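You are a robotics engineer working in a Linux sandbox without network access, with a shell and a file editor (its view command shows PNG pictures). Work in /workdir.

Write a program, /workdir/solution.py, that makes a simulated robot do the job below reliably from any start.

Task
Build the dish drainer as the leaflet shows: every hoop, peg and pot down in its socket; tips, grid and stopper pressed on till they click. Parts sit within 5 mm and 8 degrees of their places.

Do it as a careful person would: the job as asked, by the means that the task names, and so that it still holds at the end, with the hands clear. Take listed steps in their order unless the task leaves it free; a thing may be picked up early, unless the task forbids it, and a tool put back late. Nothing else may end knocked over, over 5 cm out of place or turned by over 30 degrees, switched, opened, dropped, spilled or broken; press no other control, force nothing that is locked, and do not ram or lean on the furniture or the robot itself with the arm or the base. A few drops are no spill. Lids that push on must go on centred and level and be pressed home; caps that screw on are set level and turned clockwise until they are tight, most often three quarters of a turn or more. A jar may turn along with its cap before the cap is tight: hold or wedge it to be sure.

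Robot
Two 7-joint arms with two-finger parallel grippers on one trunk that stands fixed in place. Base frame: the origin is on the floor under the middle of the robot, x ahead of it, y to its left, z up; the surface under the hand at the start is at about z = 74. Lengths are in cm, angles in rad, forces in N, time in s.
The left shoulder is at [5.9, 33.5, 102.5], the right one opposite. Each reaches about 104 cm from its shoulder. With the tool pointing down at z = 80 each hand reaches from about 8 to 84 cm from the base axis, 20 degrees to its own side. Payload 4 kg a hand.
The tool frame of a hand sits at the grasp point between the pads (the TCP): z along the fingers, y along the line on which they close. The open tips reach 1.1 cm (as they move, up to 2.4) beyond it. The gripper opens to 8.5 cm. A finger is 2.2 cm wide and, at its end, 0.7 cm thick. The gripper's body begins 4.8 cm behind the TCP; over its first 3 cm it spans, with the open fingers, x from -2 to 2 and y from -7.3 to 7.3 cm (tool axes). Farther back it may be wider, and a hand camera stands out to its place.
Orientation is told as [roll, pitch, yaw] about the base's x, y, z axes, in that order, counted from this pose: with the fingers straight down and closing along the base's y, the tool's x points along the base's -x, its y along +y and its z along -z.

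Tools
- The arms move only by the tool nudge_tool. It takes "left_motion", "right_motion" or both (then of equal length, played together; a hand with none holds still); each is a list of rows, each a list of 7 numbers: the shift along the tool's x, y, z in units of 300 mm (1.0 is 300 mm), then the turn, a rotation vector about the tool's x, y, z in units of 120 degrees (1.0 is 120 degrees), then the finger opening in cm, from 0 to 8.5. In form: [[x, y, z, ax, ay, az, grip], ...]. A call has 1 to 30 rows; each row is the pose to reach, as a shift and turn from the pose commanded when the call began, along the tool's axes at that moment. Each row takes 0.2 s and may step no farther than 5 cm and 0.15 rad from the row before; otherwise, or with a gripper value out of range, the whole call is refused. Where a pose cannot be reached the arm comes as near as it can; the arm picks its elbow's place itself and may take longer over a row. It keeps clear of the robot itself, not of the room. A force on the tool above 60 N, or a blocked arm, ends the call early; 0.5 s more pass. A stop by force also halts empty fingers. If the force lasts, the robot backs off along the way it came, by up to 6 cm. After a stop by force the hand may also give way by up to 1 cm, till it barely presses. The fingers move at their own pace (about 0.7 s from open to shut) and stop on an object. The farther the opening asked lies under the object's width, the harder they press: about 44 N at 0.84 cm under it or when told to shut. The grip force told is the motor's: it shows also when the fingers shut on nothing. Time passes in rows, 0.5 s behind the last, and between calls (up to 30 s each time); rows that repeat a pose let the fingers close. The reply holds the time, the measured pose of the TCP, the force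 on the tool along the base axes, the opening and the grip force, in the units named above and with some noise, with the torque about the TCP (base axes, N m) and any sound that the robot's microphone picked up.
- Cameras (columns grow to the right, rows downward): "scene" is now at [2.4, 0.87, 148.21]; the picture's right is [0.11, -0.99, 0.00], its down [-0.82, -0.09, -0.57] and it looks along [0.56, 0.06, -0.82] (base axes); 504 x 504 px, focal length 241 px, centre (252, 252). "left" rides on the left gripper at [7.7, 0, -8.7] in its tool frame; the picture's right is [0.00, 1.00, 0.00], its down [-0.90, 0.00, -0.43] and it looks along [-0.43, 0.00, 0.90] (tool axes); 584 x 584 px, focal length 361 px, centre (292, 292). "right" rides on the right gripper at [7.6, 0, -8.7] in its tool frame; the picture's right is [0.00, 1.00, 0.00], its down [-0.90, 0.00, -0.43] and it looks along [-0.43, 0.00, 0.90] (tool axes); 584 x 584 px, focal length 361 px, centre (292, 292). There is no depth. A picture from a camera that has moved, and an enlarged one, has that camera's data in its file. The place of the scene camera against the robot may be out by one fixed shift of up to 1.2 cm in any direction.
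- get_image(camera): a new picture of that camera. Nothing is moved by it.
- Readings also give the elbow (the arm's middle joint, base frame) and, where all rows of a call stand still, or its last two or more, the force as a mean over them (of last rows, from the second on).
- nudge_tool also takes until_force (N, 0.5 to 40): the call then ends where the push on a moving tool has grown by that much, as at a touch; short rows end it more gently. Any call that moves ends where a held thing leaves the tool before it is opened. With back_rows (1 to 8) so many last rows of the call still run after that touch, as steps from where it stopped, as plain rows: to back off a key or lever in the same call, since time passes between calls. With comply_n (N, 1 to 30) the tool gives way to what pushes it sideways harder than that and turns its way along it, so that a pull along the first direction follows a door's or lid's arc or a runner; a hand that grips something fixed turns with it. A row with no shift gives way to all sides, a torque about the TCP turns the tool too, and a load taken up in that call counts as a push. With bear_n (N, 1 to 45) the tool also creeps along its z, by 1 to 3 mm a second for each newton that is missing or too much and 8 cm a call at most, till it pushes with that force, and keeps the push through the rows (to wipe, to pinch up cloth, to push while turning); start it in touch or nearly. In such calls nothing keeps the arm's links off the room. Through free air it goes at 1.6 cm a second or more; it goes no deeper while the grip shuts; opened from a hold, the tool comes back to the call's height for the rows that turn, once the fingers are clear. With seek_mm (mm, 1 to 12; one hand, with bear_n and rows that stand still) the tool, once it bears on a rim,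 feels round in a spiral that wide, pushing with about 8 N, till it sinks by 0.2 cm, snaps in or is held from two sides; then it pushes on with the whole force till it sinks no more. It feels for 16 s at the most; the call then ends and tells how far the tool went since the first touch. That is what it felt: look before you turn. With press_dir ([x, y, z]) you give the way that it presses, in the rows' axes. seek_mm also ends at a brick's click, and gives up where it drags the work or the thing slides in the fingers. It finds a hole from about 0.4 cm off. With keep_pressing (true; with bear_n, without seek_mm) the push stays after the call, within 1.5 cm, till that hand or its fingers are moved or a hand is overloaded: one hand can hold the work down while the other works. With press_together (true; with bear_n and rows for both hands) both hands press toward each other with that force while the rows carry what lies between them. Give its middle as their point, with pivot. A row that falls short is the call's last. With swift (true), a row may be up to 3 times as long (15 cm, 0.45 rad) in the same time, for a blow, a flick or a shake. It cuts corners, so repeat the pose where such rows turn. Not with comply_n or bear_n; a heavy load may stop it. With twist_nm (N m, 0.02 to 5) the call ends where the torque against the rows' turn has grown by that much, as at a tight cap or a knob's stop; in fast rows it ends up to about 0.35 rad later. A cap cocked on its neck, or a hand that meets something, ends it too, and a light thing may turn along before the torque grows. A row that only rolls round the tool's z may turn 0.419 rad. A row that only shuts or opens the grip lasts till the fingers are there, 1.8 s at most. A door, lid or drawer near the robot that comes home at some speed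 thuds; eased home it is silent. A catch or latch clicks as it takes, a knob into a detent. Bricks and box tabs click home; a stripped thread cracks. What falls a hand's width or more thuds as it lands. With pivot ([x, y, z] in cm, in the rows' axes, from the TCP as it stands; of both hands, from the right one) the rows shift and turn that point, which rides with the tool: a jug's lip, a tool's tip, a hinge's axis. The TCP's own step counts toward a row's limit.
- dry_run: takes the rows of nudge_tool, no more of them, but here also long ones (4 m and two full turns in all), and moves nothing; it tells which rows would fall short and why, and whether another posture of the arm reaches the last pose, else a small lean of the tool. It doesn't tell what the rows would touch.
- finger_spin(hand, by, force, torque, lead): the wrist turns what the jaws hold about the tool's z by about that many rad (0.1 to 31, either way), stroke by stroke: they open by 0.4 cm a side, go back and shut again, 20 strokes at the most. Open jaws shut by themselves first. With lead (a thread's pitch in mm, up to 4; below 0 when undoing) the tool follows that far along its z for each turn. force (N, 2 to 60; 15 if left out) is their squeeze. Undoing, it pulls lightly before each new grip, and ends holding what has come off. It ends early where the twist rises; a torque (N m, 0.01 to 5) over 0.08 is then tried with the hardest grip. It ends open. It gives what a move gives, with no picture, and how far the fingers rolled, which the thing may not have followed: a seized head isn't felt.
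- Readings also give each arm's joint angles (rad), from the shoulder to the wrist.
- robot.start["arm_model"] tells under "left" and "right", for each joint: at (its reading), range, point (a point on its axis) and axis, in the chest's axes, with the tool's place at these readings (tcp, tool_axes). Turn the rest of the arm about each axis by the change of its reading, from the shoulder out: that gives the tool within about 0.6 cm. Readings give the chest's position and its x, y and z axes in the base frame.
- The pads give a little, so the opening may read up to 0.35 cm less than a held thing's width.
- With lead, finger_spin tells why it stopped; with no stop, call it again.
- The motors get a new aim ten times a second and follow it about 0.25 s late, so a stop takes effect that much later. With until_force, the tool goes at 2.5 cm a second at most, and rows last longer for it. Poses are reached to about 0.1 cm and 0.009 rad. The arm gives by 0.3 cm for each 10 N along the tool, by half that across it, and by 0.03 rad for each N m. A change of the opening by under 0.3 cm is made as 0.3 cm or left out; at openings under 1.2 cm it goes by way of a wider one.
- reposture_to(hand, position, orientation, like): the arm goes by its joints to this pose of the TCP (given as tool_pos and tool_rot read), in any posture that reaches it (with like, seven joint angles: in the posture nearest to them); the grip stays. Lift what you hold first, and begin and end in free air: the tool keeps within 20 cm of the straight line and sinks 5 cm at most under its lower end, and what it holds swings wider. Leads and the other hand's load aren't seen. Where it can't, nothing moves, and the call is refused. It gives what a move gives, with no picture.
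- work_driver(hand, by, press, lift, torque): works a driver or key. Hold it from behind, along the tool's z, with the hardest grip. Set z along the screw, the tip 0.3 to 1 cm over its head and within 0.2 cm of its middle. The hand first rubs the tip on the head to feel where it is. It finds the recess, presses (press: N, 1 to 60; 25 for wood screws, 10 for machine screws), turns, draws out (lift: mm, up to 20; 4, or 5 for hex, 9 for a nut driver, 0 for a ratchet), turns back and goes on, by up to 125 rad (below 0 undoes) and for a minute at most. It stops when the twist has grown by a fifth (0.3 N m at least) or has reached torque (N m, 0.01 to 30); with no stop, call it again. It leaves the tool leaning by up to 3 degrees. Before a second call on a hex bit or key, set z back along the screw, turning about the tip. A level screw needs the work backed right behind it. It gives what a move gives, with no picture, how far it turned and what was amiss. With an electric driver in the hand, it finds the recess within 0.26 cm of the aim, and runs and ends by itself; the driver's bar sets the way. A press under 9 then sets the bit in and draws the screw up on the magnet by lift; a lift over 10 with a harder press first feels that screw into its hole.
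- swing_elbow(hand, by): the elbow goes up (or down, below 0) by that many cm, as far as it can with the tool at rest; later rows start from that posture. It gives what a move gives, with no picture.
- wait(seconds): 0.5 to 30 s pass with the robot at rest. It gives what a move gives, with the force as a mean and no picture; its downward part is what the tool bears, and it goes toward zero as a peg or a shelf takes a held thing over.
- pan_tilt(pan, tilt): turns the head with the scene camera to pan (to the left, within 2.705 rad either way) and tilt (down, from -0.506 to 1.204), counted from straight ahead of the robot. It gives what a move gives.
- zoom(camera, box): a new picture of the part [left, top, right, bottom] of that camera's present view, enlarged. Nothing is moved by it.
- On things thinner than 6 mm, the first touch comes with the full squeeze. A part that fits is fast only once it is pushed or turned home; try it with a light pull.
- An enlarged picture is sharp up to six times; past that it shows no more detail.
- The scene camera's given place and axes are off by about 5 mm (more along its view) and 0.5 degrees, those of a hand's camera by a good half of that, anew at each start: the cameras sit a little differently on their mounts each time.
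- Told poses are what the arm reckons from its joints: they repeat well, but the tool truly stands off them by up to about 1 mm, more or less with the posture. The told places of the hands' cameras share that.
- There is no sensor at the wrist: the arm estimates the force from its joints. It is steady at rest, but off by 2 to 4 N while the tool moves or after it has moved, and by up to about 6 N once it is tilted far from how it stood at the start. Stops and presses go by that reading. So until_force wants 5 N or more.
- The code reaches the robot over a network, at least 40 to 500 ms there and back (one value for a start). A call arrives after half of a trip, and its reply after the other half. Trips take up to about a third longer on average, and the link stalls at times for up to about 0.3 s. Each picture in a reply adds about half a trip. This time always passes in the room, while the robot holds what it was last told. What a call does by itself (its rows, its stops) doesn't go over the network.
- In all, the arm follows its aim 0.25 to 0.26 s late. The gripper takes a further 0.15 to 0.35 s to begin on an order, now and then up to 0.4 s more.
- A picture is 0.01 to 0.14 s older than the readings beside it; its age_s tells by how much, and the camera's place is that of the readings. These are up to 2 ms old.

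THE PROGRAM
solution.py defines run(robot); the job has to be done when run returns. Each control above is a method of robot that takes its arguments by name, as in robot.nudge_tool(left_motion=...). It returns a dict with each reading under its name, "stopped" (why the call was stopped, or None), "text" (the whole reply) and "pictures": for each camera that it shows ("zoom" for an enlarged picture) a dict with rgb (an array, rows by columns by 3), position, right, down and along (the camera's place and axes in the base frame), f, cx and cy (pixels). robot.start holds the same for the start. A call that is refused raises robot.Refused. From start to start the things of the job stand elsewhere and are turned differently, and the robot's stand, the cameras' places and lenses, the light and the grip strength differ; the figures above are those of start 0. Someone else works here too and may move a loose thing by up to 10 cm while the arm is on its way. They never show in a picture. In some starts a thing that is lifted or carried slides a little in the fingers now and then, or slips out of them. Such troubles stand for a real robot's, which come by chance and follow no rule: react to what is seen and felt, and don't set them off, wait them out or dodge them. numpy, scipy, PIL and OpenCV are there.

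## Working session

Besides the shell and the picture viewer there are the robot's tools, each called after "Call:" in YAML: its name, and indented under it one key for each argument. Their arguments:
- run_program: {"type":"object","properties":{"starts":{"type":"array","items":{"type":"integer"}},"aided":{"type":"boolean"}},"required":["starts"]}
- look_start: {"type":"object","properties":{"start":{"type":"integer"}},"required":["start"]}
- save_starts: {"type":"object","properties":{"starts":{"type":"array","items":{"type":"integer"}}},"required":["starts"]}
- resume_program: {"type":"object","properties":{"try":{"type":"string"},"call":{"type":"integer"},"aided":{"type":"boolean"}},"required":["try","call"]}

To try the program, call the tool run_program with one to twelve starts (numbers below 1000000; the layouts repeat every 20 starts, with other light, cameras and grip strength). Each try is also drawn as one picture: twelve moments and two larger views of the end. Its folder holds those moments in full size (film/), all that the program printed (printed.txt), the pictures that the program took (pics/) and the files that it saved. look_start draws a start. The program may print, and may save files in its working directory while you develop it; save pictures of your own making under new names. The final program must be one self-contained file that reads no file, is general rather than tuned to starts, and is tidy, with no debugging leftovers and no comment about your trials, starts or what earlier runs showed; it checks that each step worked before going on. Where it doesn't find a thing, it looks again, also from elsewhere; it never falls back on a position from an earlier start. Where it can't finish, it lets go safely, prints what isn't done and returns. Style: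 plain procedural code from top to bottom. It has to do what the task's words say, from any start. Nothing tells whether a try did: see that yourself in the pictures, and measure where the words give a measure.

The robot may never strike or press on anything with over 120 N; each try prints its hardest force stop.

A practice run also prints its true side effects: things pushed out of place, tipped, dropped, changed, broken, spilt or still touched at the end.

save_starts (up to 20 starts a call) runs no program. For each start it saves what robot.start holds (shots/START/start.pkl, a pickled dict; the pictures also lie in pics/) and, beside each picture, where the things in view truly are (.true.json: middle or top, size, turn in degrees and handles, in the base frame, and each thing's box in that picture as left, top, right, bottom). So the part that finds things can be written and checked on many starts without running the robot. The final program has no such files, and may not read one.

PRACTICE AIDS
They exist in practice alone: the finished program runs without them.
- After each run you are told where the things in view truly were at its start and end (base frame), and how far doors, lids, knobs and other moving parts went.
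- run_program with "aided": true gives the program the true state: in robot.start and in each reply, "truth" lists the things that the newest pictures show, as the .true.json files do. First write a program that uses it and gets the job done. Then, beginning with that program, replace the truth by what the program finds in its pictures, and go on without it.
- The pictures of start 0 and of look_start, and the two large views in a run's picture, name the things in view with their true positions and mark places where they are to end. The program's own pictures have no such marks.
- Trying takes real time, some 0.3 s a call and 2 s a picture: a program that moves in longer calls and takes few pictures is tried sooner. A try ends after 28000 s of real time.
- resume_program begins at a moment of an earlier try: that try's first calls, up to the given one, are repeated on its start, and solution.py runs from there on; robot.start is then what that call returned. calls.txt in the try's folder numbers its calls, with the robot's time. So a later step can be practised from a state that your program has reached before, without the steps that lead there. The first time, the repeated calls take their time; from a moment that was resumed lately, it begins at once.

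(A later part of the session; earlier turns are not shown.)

```bash
cd /workdir && cat src/parts.py
```

```text
# ---------------------------------------------------------------- finding parts

def ramp(values, zero, one):
    return np.clip((values - zero) / (one - zero), 0, 1)


def colour_map(picture, colour):
    """How much each pixel looks like the colour, judged against the grey of the base."""
    if picture.get("colour") != colour:
        light, red, yellow = (tone(picture) - WORLD["grey"][picture["camera"]]).transpose(2, 0, 1)
        warmth = (red + yellow) / 0.36
        plain = ramp(red, -0.2, -0.08)
        picture["colour"], picture["likeness"] = colour, {
            "teal": lambda: ramp(red, -0.08, -0.4),
            "orange": lambda: ramp(warmth, 1.7, 2.7),
            "wood": lambda: ramp(warmth, 0.55, 0.75) * ramp(warmth, 1.7, 1.45) * ramp(light, -0.5, -0.3),
            "black": lambda: plain * ramp(warmth, 0.85, 0.55) * ramp(light, -0.3, -0.65),
            "white": lambda: (plain * ramp(warmth, 0.95, 0.65) * ramp(light, -1.2, -0.7)
                              * ramp(warmth + np.maximum(light, 0), 0.1, 0.3)),
        }[colour]()
    return picture["likeness"]


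def in_sight(camera, points, pack):
    """Which points are not hidden from the camera's place by the solids."""
    lengths = np.linalg.norm(camera - points, axis=1)
    rays = (camera - points) / lengths[:, None]
    middle = points.mean(0)
    spread = np.linalg.norm(points - middle, axis=1).max() + 1.5
    near = distances(pack, np.linspace(middle, camera, int(lengths.mean() / 2) + 2)).min(1) < spread
    along, seen = np.full(len(points), 0.35), np.ones(len(points), bool)
    if near.any():
        pack = [column[near] for column in pack]
        for _ in range(24):
            todo = np.flatnonzero(seen & (along < lengths - 3))
            if not len(todo):
                break
            gaps = distances(pack, points[todo] + along[todo, None] * rays[todo]).min(0)
            seen[todo] = gaps > 0.06
            along[todo] += np.maximum(gaps, 0.25)
    return seen


def outline(picture, kind, frame, pack):
    """The visible outline of a part: its points, their pixels, their outward normals, and the share they make up."""
    camera = eye(picture)
    starts, ends = [], []
    for cloud in CLOUDS[kind]:
        points = apply(frame, cloud)
        corners = cv2.convexHull(project(picture, points, camera).astype(np.float32), returnPoints=False).ravel()
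        starts.append(points[corners])
        ends.append(points[np.roll(corners, -1)])
    firsts = np.cumsum([0] + [len(corners) for corners in starts[:-1]])
    starts, ends = np.concatenate(starts), np.concatenate(ends)
    anchors = project(picture, starts, camera)
    sides = project(picture, ends, camera) - anchors
    normals = unit(sides[:, ::-1] * [1, -1])
    walk = np.r_[0, np.cumsum(np.linalg.norm(sides, axis=1))]
    count = 60 + 15 * len(firsts)
    side, share = np.divmod(np.interp((np.arange(count) + 0.5) / count * walk[-1], walk, np.arange(len(walk))), 1)
    side = side.astype(int)
    points = starts[side] + share[:, None] * (ends - starts)[side]
    pixels = project(picture, points, camera)
    depths = (pixels + 1.5 * normals[side]) @ normals.T - (normals * anchors).sum(1)
    outer = (np.maximum.reduceat(depths, firsts, axis=1) > 0).all(1)
    seen = outer & in_frame(picture, pixels, 5)
    if seen.any():
        seen[seen] = in_sight(camera[:3, 3], points[seen], pack)
    return points[seen], pixels[seen], normals[side][seen], seen.sum() / max(outer.sum(), 1)


def find_edges(picture, colour, pixels, normals, reach, scale):
    """For each pixel, the offset along its normal to the best edge of that colour, and how clear the edge is."""
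    step = max(0.5, 0.015 * scale)
    blur = max(1.0, 0.035 * scale) / step
    side = int(np.ceil(max(2.0, 0.1 * scale) / step))
    count = int(np.ceil(max(reach * scale, 1.5) / step)) + 1
    offsets = np.arange(-count - 2 * side, count + 2 * side + 1) * step
    lines = pixels[:, None] + offsets[:, None] * normals[:, None]
    profile = sample(picture["rgb"], lines).astype(np.float32) + 8
    profile = cv2.GaussianBlur(profile / profile.mean(1, keepdims=True), (2 * int(2.5 * blur) + 1, 1), blur)
    slope = np.gradient(profile, axis=1) * 3.5 * blur
    grey = slope.mean(-1)
    strength = np.sqrt(grey ** 2 + 5 * ((slope - grey[..., None]) ** 2).sum(-1))
    strength *= (grey > 0) | (colour != "black")
    likeness = cv2.blur(sample(colour_map(picture, colour), lines), (side | 1, 1))
    inside, outside = likeness[:, side:-3 * side], likeness[:, 3 * side:-side]
    floor, tolerance = {"white": (0.3, 0.5), "black": (0.0, 0.5)}.get(colour, (0.0, 0.85))
    strength, offsets = strength[:, 2 * side:-2 * side], offsets[2 * side:-2 * side]
    clarity = strength / (strength + 0.15) * (floor + (1 - floor) * inside) * (1 - tolerance * outside)
    before, peak, after = strength[:, :-2], strength[:, 1:-1], strength[:, 2:]
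    clarity = clarity[:, 1:-1] * (peak >= before) * (peak >= after)
    best = (clarity * np.exp(-0.7 * (offsets[1:-1] / offsets[-1]) ** 2)).argmax(1)
    at = np.arange(len(best)), best
    return offsets[1:-1][best] + step * vertex(before[at], peak[at], after[at]), clarity[at]


def belief(frame, shifts, turns, axes=np.eye(3), pivot=None):
    """What is known of a pose beforehand: its spreads along and about the axes, turning about the pivot."""
    return frame, np.r_[shifts, turns], axes, frame[:3, 3] if pivot is None else np.asarray(pivot, float)


def blockers(pictures, leave_out=None):
    solids = scene_solids(leave_out)
    return [(picture, packed(solids + picture["arms"])) for picture in pictures]


def fit_part(kind, views, prior, reaches, frame=None):
    """The pose at which the part's outline lies best on the edges in the pictures."""
    expected, spreads, axes, pivot = prior
    frame = expected if frame is None else frame
    grip = apply(inverse(expected), pivot)
    stiffness = np.kron(np.eye(2), axes.T) / spreads[:, None]
    size = 6 + 2 * len(views)
    for reach in reaches:
        centre = apply(frame, grip)
        rows, misses, weights = [np.zeros((0, size))], [[]], [[]]
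        for k, (picture, pack) in enumerate(views):
            points, pixels, normals, share = outline(picture, kind, frame, pack)
            if len(points) < 6:
                continue
            camera = eye(picture)
            local = apply(inverse(camera), points)
            scale = picture["f"] / local[:, 2]
            offsets, clarity = find_edges(picture, COLOUR[kind], pixels, normals, reach, scale.mean())
            ways = np.c_[normals, -(normals * local[:, :2]).sum(1) / local[:, 2]] @ camera[:3, :3].T
            row = np.zeros((len(points), size))
            row[:, :3], row[:, 3:6], row[:, 6 + 2 * k:8 + 2 * k] = ways, np.cross(points - centre, ways), normals
            rows.append(row)
            misses.append(offsets / scale)
            weights.append(clarity ** 2 * share * 60 / len(points) / (0.03 ** 2 + (0.5 / scale) ** 2))
        rows, misses, weights = np.concatenate(rows), np.concatenate(misses), np.concatenate(weights)
        held = np.diag(np.r_[np.zeros(6), np.full(size - 6, 1 / 0.06 ** 2)])
        held[:6, :6] = stiffness.T @ stiffness
        pull = -held[:, :6] @ np.r_[centre - pivot, turn_vector(frame[:3, :3] @ expected[:3, :3].T)]
        change = np.zeros(size)
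        for width in np.geomspace(reach, max(reach / 4, 0.04), 5):
            trust = weights / (1 + ((misses - rows @ change) / width) ** 2) ** 2
            change = np.linalg.solve(rows.T * trust @ rows + held, rows.T @ (trust * misses) + pull)
        rotation = turn(change[3:6]) @ frame[:3, :3]
        frame = pose(centre + change[:3] - rotation @ grip, rotation)
    return frame


def hollowness(kind, views, frame):
    """Above zero if the part's mouth looks darker than its rim, and its other end does not."""
    height, facing, inner, outer = MOUTH[kind]
    angles = np.arange(16) * np.pi / 8
    circle = np.c_[np.cos(angles), np.sin(angles), np.zeros(16)]
    total, weight = 0.0, 0.1
    for sign in (1, -1):
        end = frame @ pose([0, 0, height if sign > 0 else HEIGHT[kind] - height])
        rim = apply(end, np.linspace(inner - 0.05, outer - 0.05, 4)[:, None, None] * circle)
        hole = apply(end, np.concatenate([circle * inner * 0.3, circle * inner * 0.65]))
        for picture, pack in views:
            camera = eye(picture)[:3, 3]
            squareness = sign * facing * end[:3, 2] @ unit(camera - end[:3, 3])
            if (squareness > 0.15 and in_frame(picture, project(picture, rim)).all()
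                    and in_sight(camera, hole, pack).all()):
                edge, middle = (sample(picture["light"], project(picture, points)) for points in (rim, hole))
                contrast = np.median(edge.max(0)) - middle.mean() + middle.std()
                if DEBUG: note("   hollow", kind, round(np.degrees(tilt_of(frame))), sign, round(squareness, 2), round(float(contrast), 2))
                total += sign * squareness * np.clip((contrast - 0.17) / 0.1, -1, 1)
                weight += squareness
    return total / weight


def match(kind, views, frame):
    """How well the pictures bear out the part at this pose (0 to 1), and how many whole outlines that rests on."""
    total, weight = 0.0, 0.0
    for picture, pack in views:
        points, pixels, normals, share = outline(picture, kind, frame, pack)
        if len(points) >= 6:
            scale = picture["f"] / np.linalg.norm(points.mean(0) - eye(picture)[:3, 3])
            offsets, clarity = find_edges(picture, COLOUR[kind], pixels, normals, 0.22, scale)
            shift = np.linalg.solve(normals.T * clarity @ normals + 0.05 * len(points) * np.eye(2),
                                    normals.T @ (clarity * offsets))
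            near = np.exp(-0.5 * (offsets - normals @ shift) ** 2 / ((0.06 * scale) ** 2 + 0.5 ** 2))
            total += share * np.mean(ramp(clarity, 0.08, 0.35) * near)
            weight += share
    return total / (weight + 0.02), weight


def resting(kind, rotation, position, floor):
    """The pose with this rotation, its middle over the position, and its lowest point on the floor."""
    frame = pose(-rotation @ [0, 0, HEIGHT[kind] / 2], rotation)
    return shifted(frame, [position[0], position[1], floor - lowest(kind, frame)])


@functools.lru_cache(None)
def trial_rotations(kind, mode):
    """The turns to try for a part that is "standing", "resting" on something level, or lying "anyhow"."""
    rotations = []
    for tilt in np.radians({"standing": [0], "resting": RESTS[kind], "anyhow": range(0, 181, 15)}[mode]):
        count = max(round((8 if HEIGHT[kind] < 2 else 24) * np.sin(tilt)), 1)
        rolls = range(0, 180, 15) if "hoop" in kind and (mode == "anyhow" or tilt == 0) else [0]
        rotations += [yawed(2 * np.pi * k / count) @ turn([0, tilt, 0]) @ yawed(np.radians(roll))
                      for k in range(count) for roll in rolls]
    return rotations


def cover(picture, solids):
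    """Where the solids show in the picture."""
    mask = np.zeros((picture["size"],) * 2, np.float32)
    view = inverse(eye(picture))
    for frame, half, radius in solids:
        local = apply(view @ frame, surface_points(half + 0.1, radius, max(radius / 2, half.max() / 3)))
        pixels = project(picture, local[local[:, 2] > 1], np.eye(4))
        if len(pixels) > 2:
            cv2.fillConvexPoly(mask, cv2.convexHull(pixels.astype(np.int32)), 1)
    return mask


def colour_volume(pictures, colour, xs, ys, zs):
    """For each place in a block of space, how well the pictures agree that something unknown has the colour."""
    known = [solid for part in WORLD["parts"] for solid in part_solids(part["kind"], part["pose"])]
    known += [(frame, half + [0, 1, 1], radius) for frame, half, radius in leaflet_solids()[:1]]
    sums = np.full((len(zs), len(xs), len(ys), 2), [0, 0.4], np.float32)
    for picture in pictures:
        trust = 0.3 if colour == "white" and picture["camera"] != "scene" else 1.0
        free = trust * (1 - cover(picture, known + picture["arms"]))
        free[[0, -1]] = free[:, [0, -1]] = 0
        votes = np.dstack([free * colour_map(picture, colour), free])
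        for layer, z in zip(sums, zs):
            layer += sample(votes, project(picture, level_grid(xs, ys, z)))
    return sums[..., 0] / sums[..., 1]


@functools.lru_cache(None)
def probe_points(kind):
    """Points within the part, and points a little outside it."""
    pack = packed(part_solids(kind, np.eye(4)))
    points = np.random.default_rng(0).uniform([-4.5, -7, -1.5], [4.5, 7, HEIGHT[kind] + 1.5], (30000, 3))
    depth = distances(pack, points).min(0)
    return points[(depth < -0.25) & (depth > -0.9)][:40], points[(depth > 0.9) & (depth < 1.4)][:60]


def likely_places(kind, mode, pictures, around=None):
    """Yields the poses worth trying at each place where the colours suggest the part, the likeliest place first."""
    cell, pad, small = 0.5, 20, HEIGHT[kind] < 3
    low, high = ([15, WORLD["ends"][0]], [90, WORLD["ends"][1]]) if around is None else (around - 5, around + 5)
    xs, ys = (np.arange(low[k] - pad * cell, high[k] + pad * cell, cell) for k in (0, 1))
    zs = TABLE + 0.25 + np.arange(0, max(HEIGHT[kind], 5.3 * (not small)) + (5 if mode == "anyhow" else 1.5), cell)
    volume = colour_volume(pictures, COLOUR[kind], xs, ys, zs) ** 2
    grid = level_grid(xs[pad:-pad], ys[pad:-pad], TABLE)
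    inner, outer = probe_points(kind)
    frames = [resting(kind, rotation, (0, 0), lift) for rotation in trial_rotations(kind, mode)
              for lift in ((0.4, 1.8) if mode == "anyhow" else (0.4,))]
    maps = []
    for frame in frames:
        shell = apply(frame, outer)
        shell = shell[(shell[:, 2] > 0.4) & (shell[:, 2] < zs[-1] - TABLE)]
        means = [sum(volume[min(k, len(zs) - 1), pad + i:i - pad, pad + j:j - pad]
                     for i, j, k in np.round((points - [0, 0, 0.25]) / cell).astype(int).tolist()) / len(points)
                 for points in (apply(frame, inner), shell)]
        maps.append(means[0] - 0.8 * means[1])
    maps = np.array(maps) * (table_margin(grid) > 0)
    for ghost in [place for ghost_kind, place in WORLD["ghosts"] if ghost_kind == kind and around is None]:
        maps[:, np.linalg.norm((grid - ghost)[..., :2], axis=-1) < 3] = 0
    while maps.max() > 0.05:
        _, i, j = np.unravel_index(maps.argmax(), maps.shape)
        near = np.linalg.norm(grid - grid[i, j], axis=-1) < (1.6 if small or kind == "peg" else 3.0)
        scores, cells = maps[:, near].max(1), maps[:, near].argmax(1)
        chosen = [n for n in np.argsort(-scores) if small or scores[n] > 0.7 * scores.max()]
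        if DEBUG: note("   place", kind, mode, round(float(scores.max()), 2), grid[i, j])
        yield [shifted(frames[n], grid[near][cells[n]]) for n in chosen[:18 if small or mode == "anyhow" else 4]]
        maps[:, near] = 0


def stands_in_holder(kind, frame):
    return ("hoop" in kind or kind == "peg") and tilt_of(frame) < 0.3


def best_of(fits):
    return max(fits, key=lambda fit: fit[0], default=(0.0, None))


def rest_pose(kind, mode, pictures, frames):
    """The best fit among the part's ways of resting that start from these poses, as (score, pose)."""
    middle = middle_of(kind, frames[0])
    views = blockers([picture for picture in pictures if in_frame(picture, project(picture, middle), -20)])
    fixtures, anyhow = packed(fixture_solids()), mode == "anyhow"
    unsure = {TABLE + BOARD_TOP} if len(WORLD["boards"]) < 2 else set()

    def hovering(frame):
        return 0.0 if stands_in_holder(kind, frame) else distances(fixtures, apply(frame, SURFACE[kind])).min()

    def fitted(frame, rise, lean, reaches, strictness=0.4):
        prior = belief(frame, [2, 2, rise], [lean, lean, 0.5], pivot=middle_of(kind, frame))
        frame = fit_part(kind, views, prior, reaches)
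        score, weight = match(kind, views, frame)
        score = score * min(1.0, weight / 0.6) - strictness * ramp(abs(hovering(frame)) - 0.8 * len(unsure), 0.15, 0.9)
        hollow = hollowness(kind, views, frame) if kind in MOUTH and score > 0.2 else 0.0
        if "pot" in kind and hollow + 0.3 * frame[2, 2] < 0:
            frame, hollow = frame @ pose([0, 0, HEIGHT[kind]], FINGERS_DOWN), -hollow
        return score + 0.08 * hollow, frame

    rough = [fitted(frame, *((1.0, 0.2, (1.2, 0.8, 0.5)) if anyhow else (0.4, 0.02, (0.9, 0.5))), 0.0) for frame in frames]
    fits = []
    for score, frame in sorted(rough, key=lambda fit: -fit[0])[:3]:
        tilt = min(np.radians(RESTS[kind]), key=lambda rest: abs(rest - tilt_of(frame)))
        rotation = turn(unit(np.cross(UP, frame[:3, 2])) * (tilt - tilt_of(frame))) @ frame[:3, :3]
        middle = middle_of(kind, frame)
        floors = set(floor_height(box_round(middle, np.ptp(apply(frame, SURFACE[kind]), axis=0) / 2 + 0.5)))
        for floor in {TABLE + BOARD_TOP} if stands_in_holder(kind, frame) else floors | unsure:
            fits.append(fitted(resting(kind, rotation, middle, floor), 0.02, 0.003, (0.5, 0.3, 0.2)))
        if anyhow or score > 0.15 and (max(floors) > TABLE or unsure) and not stands_in_holder(kind, frame):
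            score, frame = fitted(frame, 0.5, 0.6, (0.7, 0.5, 0.3, 0.3), 0.1)
            fits += [(score - 0.12, frame)] * anyhow
            for _ in range(2):
                score, frame = fitted(shifted(frame, -hovering(frame) * UP * (not unsure)), 0.06, 0.1, (0.3, 0.2))
            lean = max(np.abs(np.radians(RESTS[kind]) - tilt_of(frame)).min(), abs(frame[2, 1]) * ("hoop" in kind))
            if lean > (0.2 if kind in ("tip", "stopper") else 0.07):
                fits.append((score - 0.02, frame))
    return best_of([fit for fit in fits if lowest(kind, fit[1]) > TABLE - 1 and not taken(kind, fit[1])])


def taken(kind, frame):
    """Whether a part at this pose would be inside a known one."""
    solids = [solid for part in WORLD["parts"] for solid in part_solids(part["kind"], part["pose"])]
    return bool(solids) and np.mean(distances(packed(solids), apply(frame, probe_points(kind)[0])).min(0) < 0) > 0.3


def new_part(kind, frame):
    return dict(kind=kind, pose=frame, place=None, clicked=False, failures=0)


def missing(kind):
    return COUNTS[kind] - sum(part["kind"] == kind for part in WORLD["parts"])


def search(kind, mode, pictures):
    """Adds the missing parts of the kind that the pictures show to the known ones."""
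    fits = []
    for frames in itertools.islice(likely_places(kind, mode, pictures), missing(kind) + 5):
        fits.append(rest_pose(kind, mode, pictures, frames))
        if fits[-1][1] is not None: note("  fit", kind, round(fits[-1][0], 2), middle_of(kind, fits[-1][1]), round(np.degrees(tilt_of(fits[-1][1]))))
        if sum(score > SURE[COLOUR[kind]] - 0.05 for score, _ in fits) >= missing(kind):
            break
    for score, frame in sorted(fits, key=lambda fit: -fit[0]):
        if score > SURE[COLOUR[kind]] - 0.23 and missing(kind) and not taken(kind, frame):
            WORLD["parts"].append(new_part(kind, frame))


def take_stock(pictures):
    """Looks for all loose parts that are missing or not where they were. One that is found nowhere may be hidden."""
    doubted = []
    for part in [part for part in WORLD["parts"] if part["place"] is None]:
        views = blockers(pictures, part)
        frame = fit_part(part["kind"], views, belief(part["pose"], [0.3, 0.3, 0.02], [0.01] * 3), (0.5, 0.3))
        score, weight = match(part["kind"], views, frame)
        if weight > 0.5 and score < 0.35:
            note("  gone", part["kind"], middle_of(part["kind"], frame), round(score, 2))
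            doubted.append((part, missing(part["kind"])))
            forget(part)
    for kind, mode in SEARCH_ORDER:
        if missing(kind):
            search(kind, mode, pictures)
            find_boards()
    for part, lacking in doubted[::-1]:
        if missing(part["kind"]) > lacking and not taken(part["kind"], part["pose"]):
            WORLD["parts"].append(part)


def seated_parts():
    return [part for part in WORLD["parts"] if part["place"] is not None]


def forget(part):
    WORLD["parts"] = [other for other in WORLD["parts"] if other is not part]


# ---------------------------------------------------------------- table, leaflet and boards

def note_grey(picture):
    """Takes the colour of the base's floor as this camera's grey."""
    floor = level_grid(np.arange(-14.0, 8), np.array([-4.0, -3, 3, 4, 5]), BASE_FLOOR).reshape(-1, 3)
    WORLD["grey"][picture["camera"]] = np.median(sample(tone(picture), project(picture, apply(WORLD["base"], floor))), 0)


def find_table(pictures):
    """Maps how far each place is from the table's edge, and from anything that is not bare wood."""
    grid = level_grid(np.arange(0.0, 100), np.arange(-110.0, 110), TABLE)
    wood = np.zeros(grid.shape[:2])
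    for picture in pictures:
        pixels = project(picture, grid)
        seen = sample(colour_map(picture, "wood") * (1 - cover(picture, picture["arms"])), pixels)
        wood = np.maximum(wood, seen * in_frame(picture, pixels))
    wood = cv2.morphologyEx((wood > 0.5).astype(np.uint8), cv2.MORPH_OPEN, np.ones((3, 3)))
    _, labels, sizes, _ = cv2.connectedComponentsWithStats(wood)
    top = np.zeros_like(wood)
    large = wood * (sizes[labels, 4] > 0.15 * sizes[1:, 4].max())
    cv2.fillConvexPoly(top, cv2.convexHull(cv2.findNonZero(large)), 1)
    WORLD["table"] = np.dstack([cv2.distanceTransform(np.pad(mask, 1), cv2.DIST_L2, 5)[1:-1, 1:-1]
                                for mask in (top, wood & top)])
    WORLD["ends"] = grid[0, np.flatnonzero(top.mean(0) > 0.3)[[0, -1]], 1]
    note("table ends", WORLD["ends"])


def table_margin(points, layer=0):
    return sample(WORLD["table"], np.asarray(points)[..., 1::-1] + [110.5, 0.5])[..., layer]


def find_leaflet(picture):
    """The pose of the leaflet's lower edge, from its pale margin against the table and the wall."""
    paleness = tone(picture) @ np.float32([0.5, -1, -1])
    along = np.linspace(-1, 1, 25)
    edge = np.r_[np.c_[21 * along, 0 * along], np.c_[21.1 + 0 * along, 15 + 14 * along],
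                 np.c_[-21.1 + 0 * along, 15 + 14 * along]]
    inwards = np.repeat([[0, 1.0], [-1, 0], [1, 0]], 25, axis=0)
    places = level_grid(WORLD["base"][0, 3] + np.arange(12, 40, 0.6), np.arange(-30, 40, 0.6), TABLE)
    best = (0.08, None)
    for angle in np.arange(-0.4, 0.41, 0.02):
        frame = pose(rotation=yawed(angle)) @ LEAFLET_LEAN
        inner, outer = (sample(paleness, project(picture, places[:, :, None] + apply(
            frame, np.c_[np.zeros(75), edge + depth * inwards]))) for depth in (0.45, -0.9))
        score = np.clip(inner - outer, -0.2, 0.3).mean(-1)
        if score.max() > best[0]:
            best = (score.max(), pose(places.reshape(-1, 3)[score.argmax()], yawed(angle)))
    note("leaflet", best[0], best[1] is not None and (best[1][:2, 3], np.arctan2(best[1][1, 0], best[1][0, 0])))
    return best[1]


def find_boards():
    """Places the two boards under the hoops and pegs that stand in them."""
    standing = [part for part in WORLD["parts"] if part["place"] is None and stands_in_holder(part["kind"], part["pose"])]
    hoops = [part["pose"] for part in standing if "hoop" in part["kind"]]
    pegs = sorted((part["pose"][:3, 3] for part in standing if part["kind"] == "peg"), key=lambda foot: foot[0])
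    if len(hoops) >= 5:
        way = sum(frame[:3, 1] * np.sign(frame[0, 1]) for frame in hoops)
        rotation = yawed(np.arctan2(way[1], way[0]))
        feet = np.array([frame[:3, 3] for frame in hoops]) @ rotation
        middle = rotation @ (feet.min(0) + feet.max(0)) / 2
        WORLD["boards"]["hoops"] = pose([*middle[:2], TABLE], rotation), HOOP_HOLDERS
    if len(pegs) == 3:
        way = unit(pegs[2] - pegs[0])
        middle = np.mean(pegs, 0) - PEG_HOLDERS[1][0] * way
        WORLD["boards"]["pegs"] = pose([*middle[:2], TABLE], yawed(np.arctan2(way[1], way[0]))), PEG_HOLDERS
```

```bash
cd /workdir && sed -n 1,330p src/plan.py
```

```text
# ---------------------------------------------------------------- reach and room

def high_elbow(hand, wrist):
    """Where the elbow is when it stands highest."""
    span = np.clip(np.linalg.norm(wrist - SHOULDER[hand], axis=-1, keepdims=True), 12, UPPER_ARM + FOREARM - 0.01)
    way = unit(wrist - SHOULDER[hand])
    along = (UPPER_ARM ** 2 - FOREARM ** 2 + span ** 2) / (2 * span)
    return SHOULDER[hand] + along * way + np.sqrt(UPPER_ARM ** 2 - along ** 2) * unit(UP - way * way[..., 2:])


def wrapped(angle):
    return (angle + np.pi) % (2 * np.pi) - np.pi


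def swing_and_twist(hand, tools):
    """The tool's lean as a rotation vector, the wrist's bearing from the shoulder, and the twist counted from it."""
    axis = tools[..., :3, 2]
    out = tools[..., :3, 3] - WRIST * axis - SHOULDER[hand]
    bearing = np.arctan2(out[..., 1], out[..., 0])
    swing = unit(np.cross(axis, UP)) * np.arccos(np.clip(-axis[..., 2:], -1, 1))
    across = tools[..., :3, 0] + (axis - UP) * tools[..., 2:3, 0] / (1.001 - axis[..., 2:])
    return swing, bearing, wrapped(np.arctan2(across[..., 1], across[..., 0]) - bearing + 0.3 * SIDE[hand])


def side_room(points):
    """How far the points are from the table's ends, beyond which there may be a wall."""
    return np.minimum(points[..., 1] - WORLD["ends"][0], WORLD["ends"][1] - points[..., 1])


def strain(hand, tools, lift=3.0):
    """How awkward each tool pose is for the arm, also when raised by the lift; infinite if it is out of reach."""
    axis = tools[..., :3, 2]
    wrist = tools[..., :3, 3] - WRIST * axis
    out = wrist - SHOULDER[hand]
    span = np.linalg.norm(out, axis=-1)
    stretch, longest = (np.maximum(span, np.linalg.norm(out + rise * UP, axis=-1)) for rise in (3, lift))
    overhead = np.linalg.norm(out + (lift - UPPER_ARM) * UP, axis=-1)
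    forearm = unit(wrist - high_elbow(hand, wrist))
    bend = np.arccos(np.clip((forearm * axis).sum(-1), -1, 1))
    roll = np.arccos(np.clip((unit(np.cross(forearm, axis)) * unit(np.cross(UP, out))).sum(-1), -1, 1))
    _, bearing, twist = swing_and_twist(hand, tools)
    ramps = [(longest, 66, 71.5), (span, 37, 29), (bend, 1.7, 2.0), (bend, 0.45, 0.0), (roll, 1.5, 2.8),
             (np.abs(twist), 1.7, 2.6), (overhead, 38, 28), (-SIDE[hand] * bearing, 0.6, 1.2), (out[..., 0], 22, 12),
             (out[..., 0], 12, 8), (side_room(wrist), 26, 15)]
    beyond = ((stretch > 71.5) | (span < 29) | (bend > 2.0) | (np.abs(twist) > 2.6) | (out[..., 0] < 4)
              | (side_room(wrist) < 15))
    return np.where(beyond, np.inf, 2 * sum(ramp(*limits) ** 2 for limits in ramps))


@functools.lru_cache(None)
def hand_points(opening, coarse=False):
    """Points on the gripper, and the room that each of them needs."""
    clouds = []
    for frame, half, radius in gripper_solids(opening):
        spacing = max(radius, 0.5) * 0.7 if coarse and radius else 30 if coarse else 0.6 - 0.08 * min(frame[2, 3], 0)
        clouds.append(apply(frame, surface_points(half, radius, spacing)))
    points = np.concatenate(clouds)
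    return points, np.interp(-points[:, 2], [2, 8, 25], [0.1, 0.5, 1.2])


def obstacles(hand, leave_out=None):
    """All that the hand has to keep off."""
    other = next(name for name in SIDE if name != hand)
    idle = parking(other)
    solids = scene_solids(leave_out) + robot_solids(other, idle, 8.5, high_elbow(other, apply(idle, [0, 0, -WRIST])))
    solids += [block([-10, 24 * side, TABLE], [14, 42 * side, 110]) for side in SIDE.values()]
    solids.append(block([-10, -24, TABLE], [4, 24, 160]))
    solids += [block([-50, end - 4 * np.sign(end), TABLE], [200, 2 * end, 200]) for end in WORLD["ends"]]
    if WORLD["unexplored"]:
        solids.append(block([-50, -150, TABLE], [200, 150, TABLE + 15]))
    return packed(solids)


def room(pack, tool, points, needs):
    """The least room to spare between points that ride with the tool and the obstacles."""
    near = distances(pack, apply(tool, [[0, 0, z] for z in (8, 0, -8, -16, -24, -32)])).min(1) < 15
    if not near.any():
        return 3.0
    return (distances([column[near] for column in pack], apply(tool, points)) - needs).min()


def moving_points(hand, opening):
    """The gripper's points together with those of what it holds."""
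    points, needs = hand_points(round(opening, 1))
    if WORLD["held"] is None or WORLD["held"]["hand"] != hand:
        return points, needs
    load = apply(WORLD["held"]["in_hand"], SURFACE[WORLD["held"]["part"]["kind"]])
    return np.r_[points, load], np.r_[needs, np.full(len(load), 0.3)]


# ---------------------------------------------------------------- travelling

def parking(hand):
    y = np.clip(63 * SIDE[hand], WORLD["ends"][0] + 19, WORLD["ends"][1] - 19)
    return pose([35, y, 103], pointing_down(np.pi + 0.3 * SIDE[hand]))


def within_reach(hand, tool):
    """The pose, moved level as far as the arm needs to reach it and to stay off the walls."""
    out = apply(tool, [0, 0, -WRIST]) - SHOULDER[hand]
    radius = np.hypot(out[0], out[1])
    least = np.sqrt(max(29 ** 2 - out[2] ** 2, 30 ** 2 - (out[2] - UPPER_ARM) ** 2, 1))
    most = np.sqrt(max(71.5 ** 2 - out[2] ** 2, 1))
    shift = out[:2] * (np.clip(radius, least, most) / radius - 1)
    y = SHOULDER[hand][1] + out[1]
    shift[1] = np.clip(y + shift[1], WORLD["ends"][0] + 14, WORLD["ends"][1] - 14) - y
    return shifted(tool, [*shift, 0])


def raised(hand, tool, rise):
    return within_reach(hand, shifted(tool, rise * UP)) if rise > 0 else tool


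def crossing(hand, start, goal):
    """Poses from start to goal that twist the wrist the way round that its joint allows."""
    ends = []
    for tool in (start, goal):
        swing, bearing, twist = swing_and_twist(hand, tool)
        ends.append(np.r_[tool[:3, 3], swing, bearing + twist - 0.3 * SIDE[hand] + np.pi])
    change = ends[1] - ends[0]
    count = int(max(np.linalg.norm(change[:3]) / 4.6, (np.linalg.norm(change[3:6]) + abs(change[6])) / 0.135)) + 1
    between = [pose(v[:3], turn(v[3:6]) @ pointing_down(v[6])) for v in np.linspace(*ends, count + 1)[1:-1]]
    return [within_reach(hand, tool) for tool in between] + [goal]


def route(hand, start, goal, opening):
    """Waypoints to the goal: straight if there is room, or else over the top at the lowest level that has room."""
    held = WORLD["held"]
    pack = obstacles(hand, held and held["part"])
    body = moving_points(hand, opening)
    wanted = min(1.5, room(pack, start, *body) - 0.1, room(pack, goal, *body) - 0.1)
    best = (-np.inf, None)
    for level in [0, *np.arange(min(start[2, 3], goal[2, 3]) + 2.5, 116, 2.5)]:
        first, last = (raised(hand, tool, level - tool[2, 3]) for tool in (start, goal))
        middle = [first] + crossing(hand, first, last)
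        spare = min(room(pack, tool, *body) for tool in [first] + subdivide(first, middle, 2.4, 0.14))
        if spare > best[0] + 0.1:
            best = (spare, middle + [goal])
        if spare > (1.5 if level else max(wanted, 0.0)):
            return middle + [goal]
    return best[1]


def map_pixels(points):
    return 2 * (np.asarray(points)[..., 1::-1] + [110, 0])


def skyline(leave_out):
    """A map of the height of all that stands on the table, two pixels to the centimetre."""
    points = np.concatenate([apply(frame, surface_points(half, radius, 0.45))
                             for frame, half, radius in scene_solids(leave_out) if half[0] < 100])
    heights = np.full((220, 440), TABLE, np.float32)
    columns, rows = np.clip(map_pixels(points), 0, [439, 219]).astype(int).T
    np.maximum.at(heights, (rows, columns), points[:, 2])
    return heights


def low_route(hand, start, goal, opening):
    """Waypoints that carry the held part low, round tall things and away from the table's edge. Or None."""
    part, body = WORLD["held"]["part"], moving_points(hand, opening)
    ceiling = cv2.dilate(skyline(part), cv2.getStructuringElement(cv2.MORPH_ELLIPSE, (9, 9)))
    ceiling = np.maximum(ceiling + 2.0, TABLE + 3.0)
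    straight = np.array([start] + subdivide(start, crossing(hand, start, goal), 2.0, 0.14))
    points = body[0] @ straight[:, :3, :3].transpose(0, 2, 1) + straight[:, None, :3, 3]
    load = points[:, -len(SURFACE[part["kind"]]):]
    across, share = unit(np.cross(UP, (goal - start)[:3, 3])), np.linspace(0, 1, len(straight))
    widest = max(abs(start[1, 3]), abs(goal[1, 3]), 45) + 3
    options = []
    for bow, peak in itertools.product(np.linspace(-0.4, 0.4, 7) * gap_between(start, goal)[0], (0.35, 0.5, 0.65)):
        shifts = np.outer(bow * np.sin(np.interp(share, [0, peak, 1], [0, np.pi / 2, np.pi])), across)
        levels = straight[:, 2, 3] + (sample(ceiling, map_pixels(points + shifts[:, None])) - points[..., 2]).max(1)
        levels = np.maximum(levels, start[2, 3] - 3 * share * len(share))
        levels = np.maximum(levels, goal[2, 3] - 3 * share[::-1] * len(share))
        shifts[:, 2] = maximum_filter1d(levels, 3) - straight[:, 2, 3]
        tools = straight.copy()
        tools[:, :3, 3] += shifts
        steps = np.linalg.norm(np.gradient(tools[:, :3, 3], axis=0), axis=1)
        costs = load[..., 2].min(1) + shifts[:, 2] - TABLE + np.minimum(strain(hand, tools, 0), 30)
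        costs += 20 * ramp(table_margin(load.mean(1) + shifts), 16, 3) ** 2
        if np.abs(tools[:, 1, 3]).max() < widest:
            options.append((steps @ costs, [within_reach(hand, tool) for tool in tools]))
    pack = obstacles(hand, part)
    for _, tools in sorted(options, key=lambda option: option[0])[:3]:
        if min(room(pack, tool, *body) for tool in tools) > 1.0:
            return tools + [goal]
    return None


def engage(hand):
    """Makes this the working hand; only one is over the table at a time."""
    if WORLD["busy"] not in (None, hand):
        park(WORLD["busy"])
    WORLD["busy"] = hand


def reachable(hand, way):
    """Asks the arm whether it can go from where it is to the grasp and on to where the part is let go."""
    engage(hand)
    here, grasp, end = WORLD["aim"][hand], way["grasp"], way["end"]
    stops = [here, lookout(hand, grasp), grasp, raised(hand, grasp, 10), raised(hand, end, 10), end]
    keys = [key for a, b in zip(stops, stops[1:]) for key in crossing(hand, a, b)[::-6][::-1]]
    try:
        text = order("dry_run", **{hand + "_motion": rows_to(hand, keys[:30])})["text"]
    except WORLD["robot"].Refused:
        return True
    short = re.search(r"fall short: rows? (\d+)", text)
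    if short:
        note("  dry run:", text[:170], len(keys))
        early = int(short.group(1)) <= next(n for n, key in enumerate(keys) if key is stops[3]) + 1
        WORLD["shunned"].append((hand, grasp if early else end))
    return not short


def raise_elbow(hand):
    """Swings the elbow back up if it has sagged to one side."""
    gap = high_elbow(hand, apply(tool_pose(hand), [0, 0, -WRIST])) - reading(hand, "elbow")
    if np.linalg.norm(gap) > 10 and gap[2] > 0.5:
        with contextlib.suppress(WORLD["robot"].Refused):
            t = WORLD["reading"]["time_s"]; r = order("swing_elbow", hand=hand, by=float(gap[2] + 1))
            note("  elbow", hand, gap, high_elbow(hand, apply(tool_pose(hand), [0, 0, -WRIST])) - reading(hand, "elbow"), round(r["time_s"] - t, 1), (tool_pose(hand) - WORLD["aim"][hand])[:3, 3], r["stopped"] or "")


def travel(hand, goal, opening=None):
    """Takes the hand to the goal, round all that is known. Returns whether it got there."""
    engage(hand)
    opening = WORLD["opening"][hand] if opening is None else opening
    trip = (hand, WORLD["aim"][hand], goal, max(opening, reading(hand, "opening")))
    carrying = WORLD["held"] is not None and np.linalg.norm((goal - WORLD["aim"][hand])[:2, 3]) > 8
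    waypoints = carrying and low_route(*trip) or route(*trip)
    if opening > WORLD["opening"][hand] + 0.3 and gap_between(WORLD["aim"][hand], waypoints[0])[0] > 1:
        move(hand, waypoints[:1], step=4.8)
    poses = subdivide(WORLD["aim"][hand], waypoints, 4.8 if WORLD["held"] is None else 3.5, 0.14) + [goal]
    legs = np.array_split(poses, len(poses) // 14 + 1)
    for leg in legs:
        if len(poses) > 5:
            raise_elbow(hand)
        if move(hand, list(leg), opening, step=4.8, rest=leg is legs[-1]):
            break
    distance, swing = gap_between(goal, tool_pose(hand))
    return distance < 0.5 and swing < 0.04


def park(hand):
    """Takes the hand out of the way, and puts its arm back into its usual posture if it has lost that."""
    if gap_between(tool_pose(hand), parking(hand))[0] > 1:
        if not travel(hand, parking(hand)) or np.abs(reading(hand, "joint angles") - ELBOW_UP_POSTURE).max() > 1.5:
            straighten(hand)
    if WORLD["busy"] == hand:
        WORLD["busy"] = None


def straighten(hand):
    here = WORLD["aim"][hand]
    move(hand, [raised(hand, here, 108 - here[2, 3])])
    goal = parking(hand)
    note("  straighten", hand, reading(hand, "joint angles"))
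    with contextlib.suppress(WORLD["robot"].Refused):
        order("reposture_to", hand=hand, position=goal[:3, 3].tolist(), like=ELBOW_UP_POSTURE,
              orientation=Rotation.from_matrix(goal[:3, :3] @ FINGERS_DOWN).as_euler("xyz").tolist())
    WORLD["aim"][hand] = tool_pose(hand)


def shunned(hand, tools):
    """An extra cost for poses like those that did not work before."""
    cost = np.zeros(tools.shape[:-2])
    for failed_hand, failed in WORLD["shunned"]:
        alike = (tools[..., :3, :3] * failed[:3, :3]).sum((-1, -2)) > 1 + 2 * np.cos(0.4)
        cost += 3.0 * (failed_hand == hand) * alike * (np.linalg.norm(tools[..., :3, 3] - failed[:3, 3], axis=-1) < 4)
    return cost


def effort(hand, tools):
    """A small cost for going to each pose from where the arm is."""
    twists = [swing_and_twist(hand, frames)[2] for frames in (tools, WORLD["aim"][hand])]
    across = ramp(-SIDE[hand] * tools[..., 1, 3], 0, 25)
    return 0.12 * np.abs(twists[0] - twists[1]) + 0.4 * (WORLD["busy"] not in (None, hand)) + across


# ---------------------------------------------------------------- looking

def look_at(point, half, distance, earlier=(), hands=tuple(SIDE), slant=0.55, twist=None):
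    """A picture of the box round the point, from a hand taken to a new angle; from the head if no hand gets there."""
    leans = [np.zeros(3)] + [yawed(k * np.pi / 4) @ [lean, 0, 0] for k in range(8) for lean in (0.3, 0.6)]
    rotations = [turn(lean) @ pointing_down(k * np.pi / 8) for lean in leans for k in range(16)]
    choices = []
    for hand in hands:
        tools = np.array([viewing_pose(hand, point, distance, rotation, -0.12) for rotation in rotations])
        rays = unit((tools @ WORLD["camera_place"][hand])[:, :3, 3] - point)
        costs = strain(hand, tools) + effort(hand, tools) + shunned(hand, tools) + 0.8 * (1 + tools[:, 2, 2])
        costs += 6 * (np.arccos(rays[:, 2]) - slant) ** 2
        if twist is not None:
            costs += 4 * (swing_and_twist(hand, tools)[2] - twist) ** 2
        for picture in earlier:
            costs += 3 * ramp(np.arccos(np.clip(rays @ unit(eye(picture)[:3, 3] - point), -1, 1)), 1.4 * slant, 0) ** 2
        pack = obstacles(hand)
        near = np.asarray(point) + 0.3 * CUBE * np.minimum(half, 4)
        sights = packed([solid for solid in scene_solids() if distances(packed([solid]), [point]).min() > 1.5])
        for n in np.argsort(costs)[:40]:
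            if costs[n] < min([cost for cost, _, _ in choices], default=50):
                camera = (tools[n] @ WORLD["camera_place"][hand])[:3, 3]
                hidden = 1 - in_sight(camera, near, sights).mean()
                tight = room(pack, tools[n], *moving_points(hand, 8.5)) < 1.5
                choices.append((costs[n] + 3 * hidden + 100 * tight, hand, tools[n]))
    cost, hand, tool = min(choices, key=lambda choice: choice[0], default=(np.inf, None, None))
    if cost > 50 and distance < 50:
        return look_at(point, half, distance + 8, earlier, hands, slant, twist)
    if cost > 50:
        hand = "scene"
    elif not travel(hand, tool):
        WORLD["shunned"].append((hand, tool))
    return snapshot(hand, box_round(point, half))


# ---------------------------------------------------------------- choosing grasps

def pinches(kind, bar, stretch, heights, angles, sideways, depths):
    """Yields tool poses that pinch a stretch of the bar's z axis, with their angle to it and a cost for a poor bite."""
    width, length = GRIPS[kind][0], stretch[1] - stretch[0]
    reach, gripper = finger_length(width), packed(gripper_solids(width + 0.3))
    axis = np.linspace([0, 0, stretch[0]], [0, 0, stretch[1]], 80)
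    for height, angle, across, depth in itertools.product(heights, np.radians(angles), sideways, depths):
        rotation = pointing_down(0, angle)
        tool = pose([0, 0, height] - rotation @ [across, 0, reach - depth], rotation)
        x, _, z = apply(inverse(tool), axis).T
        bite = length * np.mean((np.abs(x) < 1.0) * (z > reach - 3.6) * ramp(reach - z, 0.1, 0.5))
        if bite > 0.3 and distances(gripper, apply(inverse(bar @ tool), SURFACE[kind])).min() > 0.1:
            cost = 2.5 * ramp(bite, min(0.65 * length, 2.0), 0.3) + 0.6 * abs(across) + 0.2 * (height != heights[0])
            yield bar @ tool, angle, cost
```

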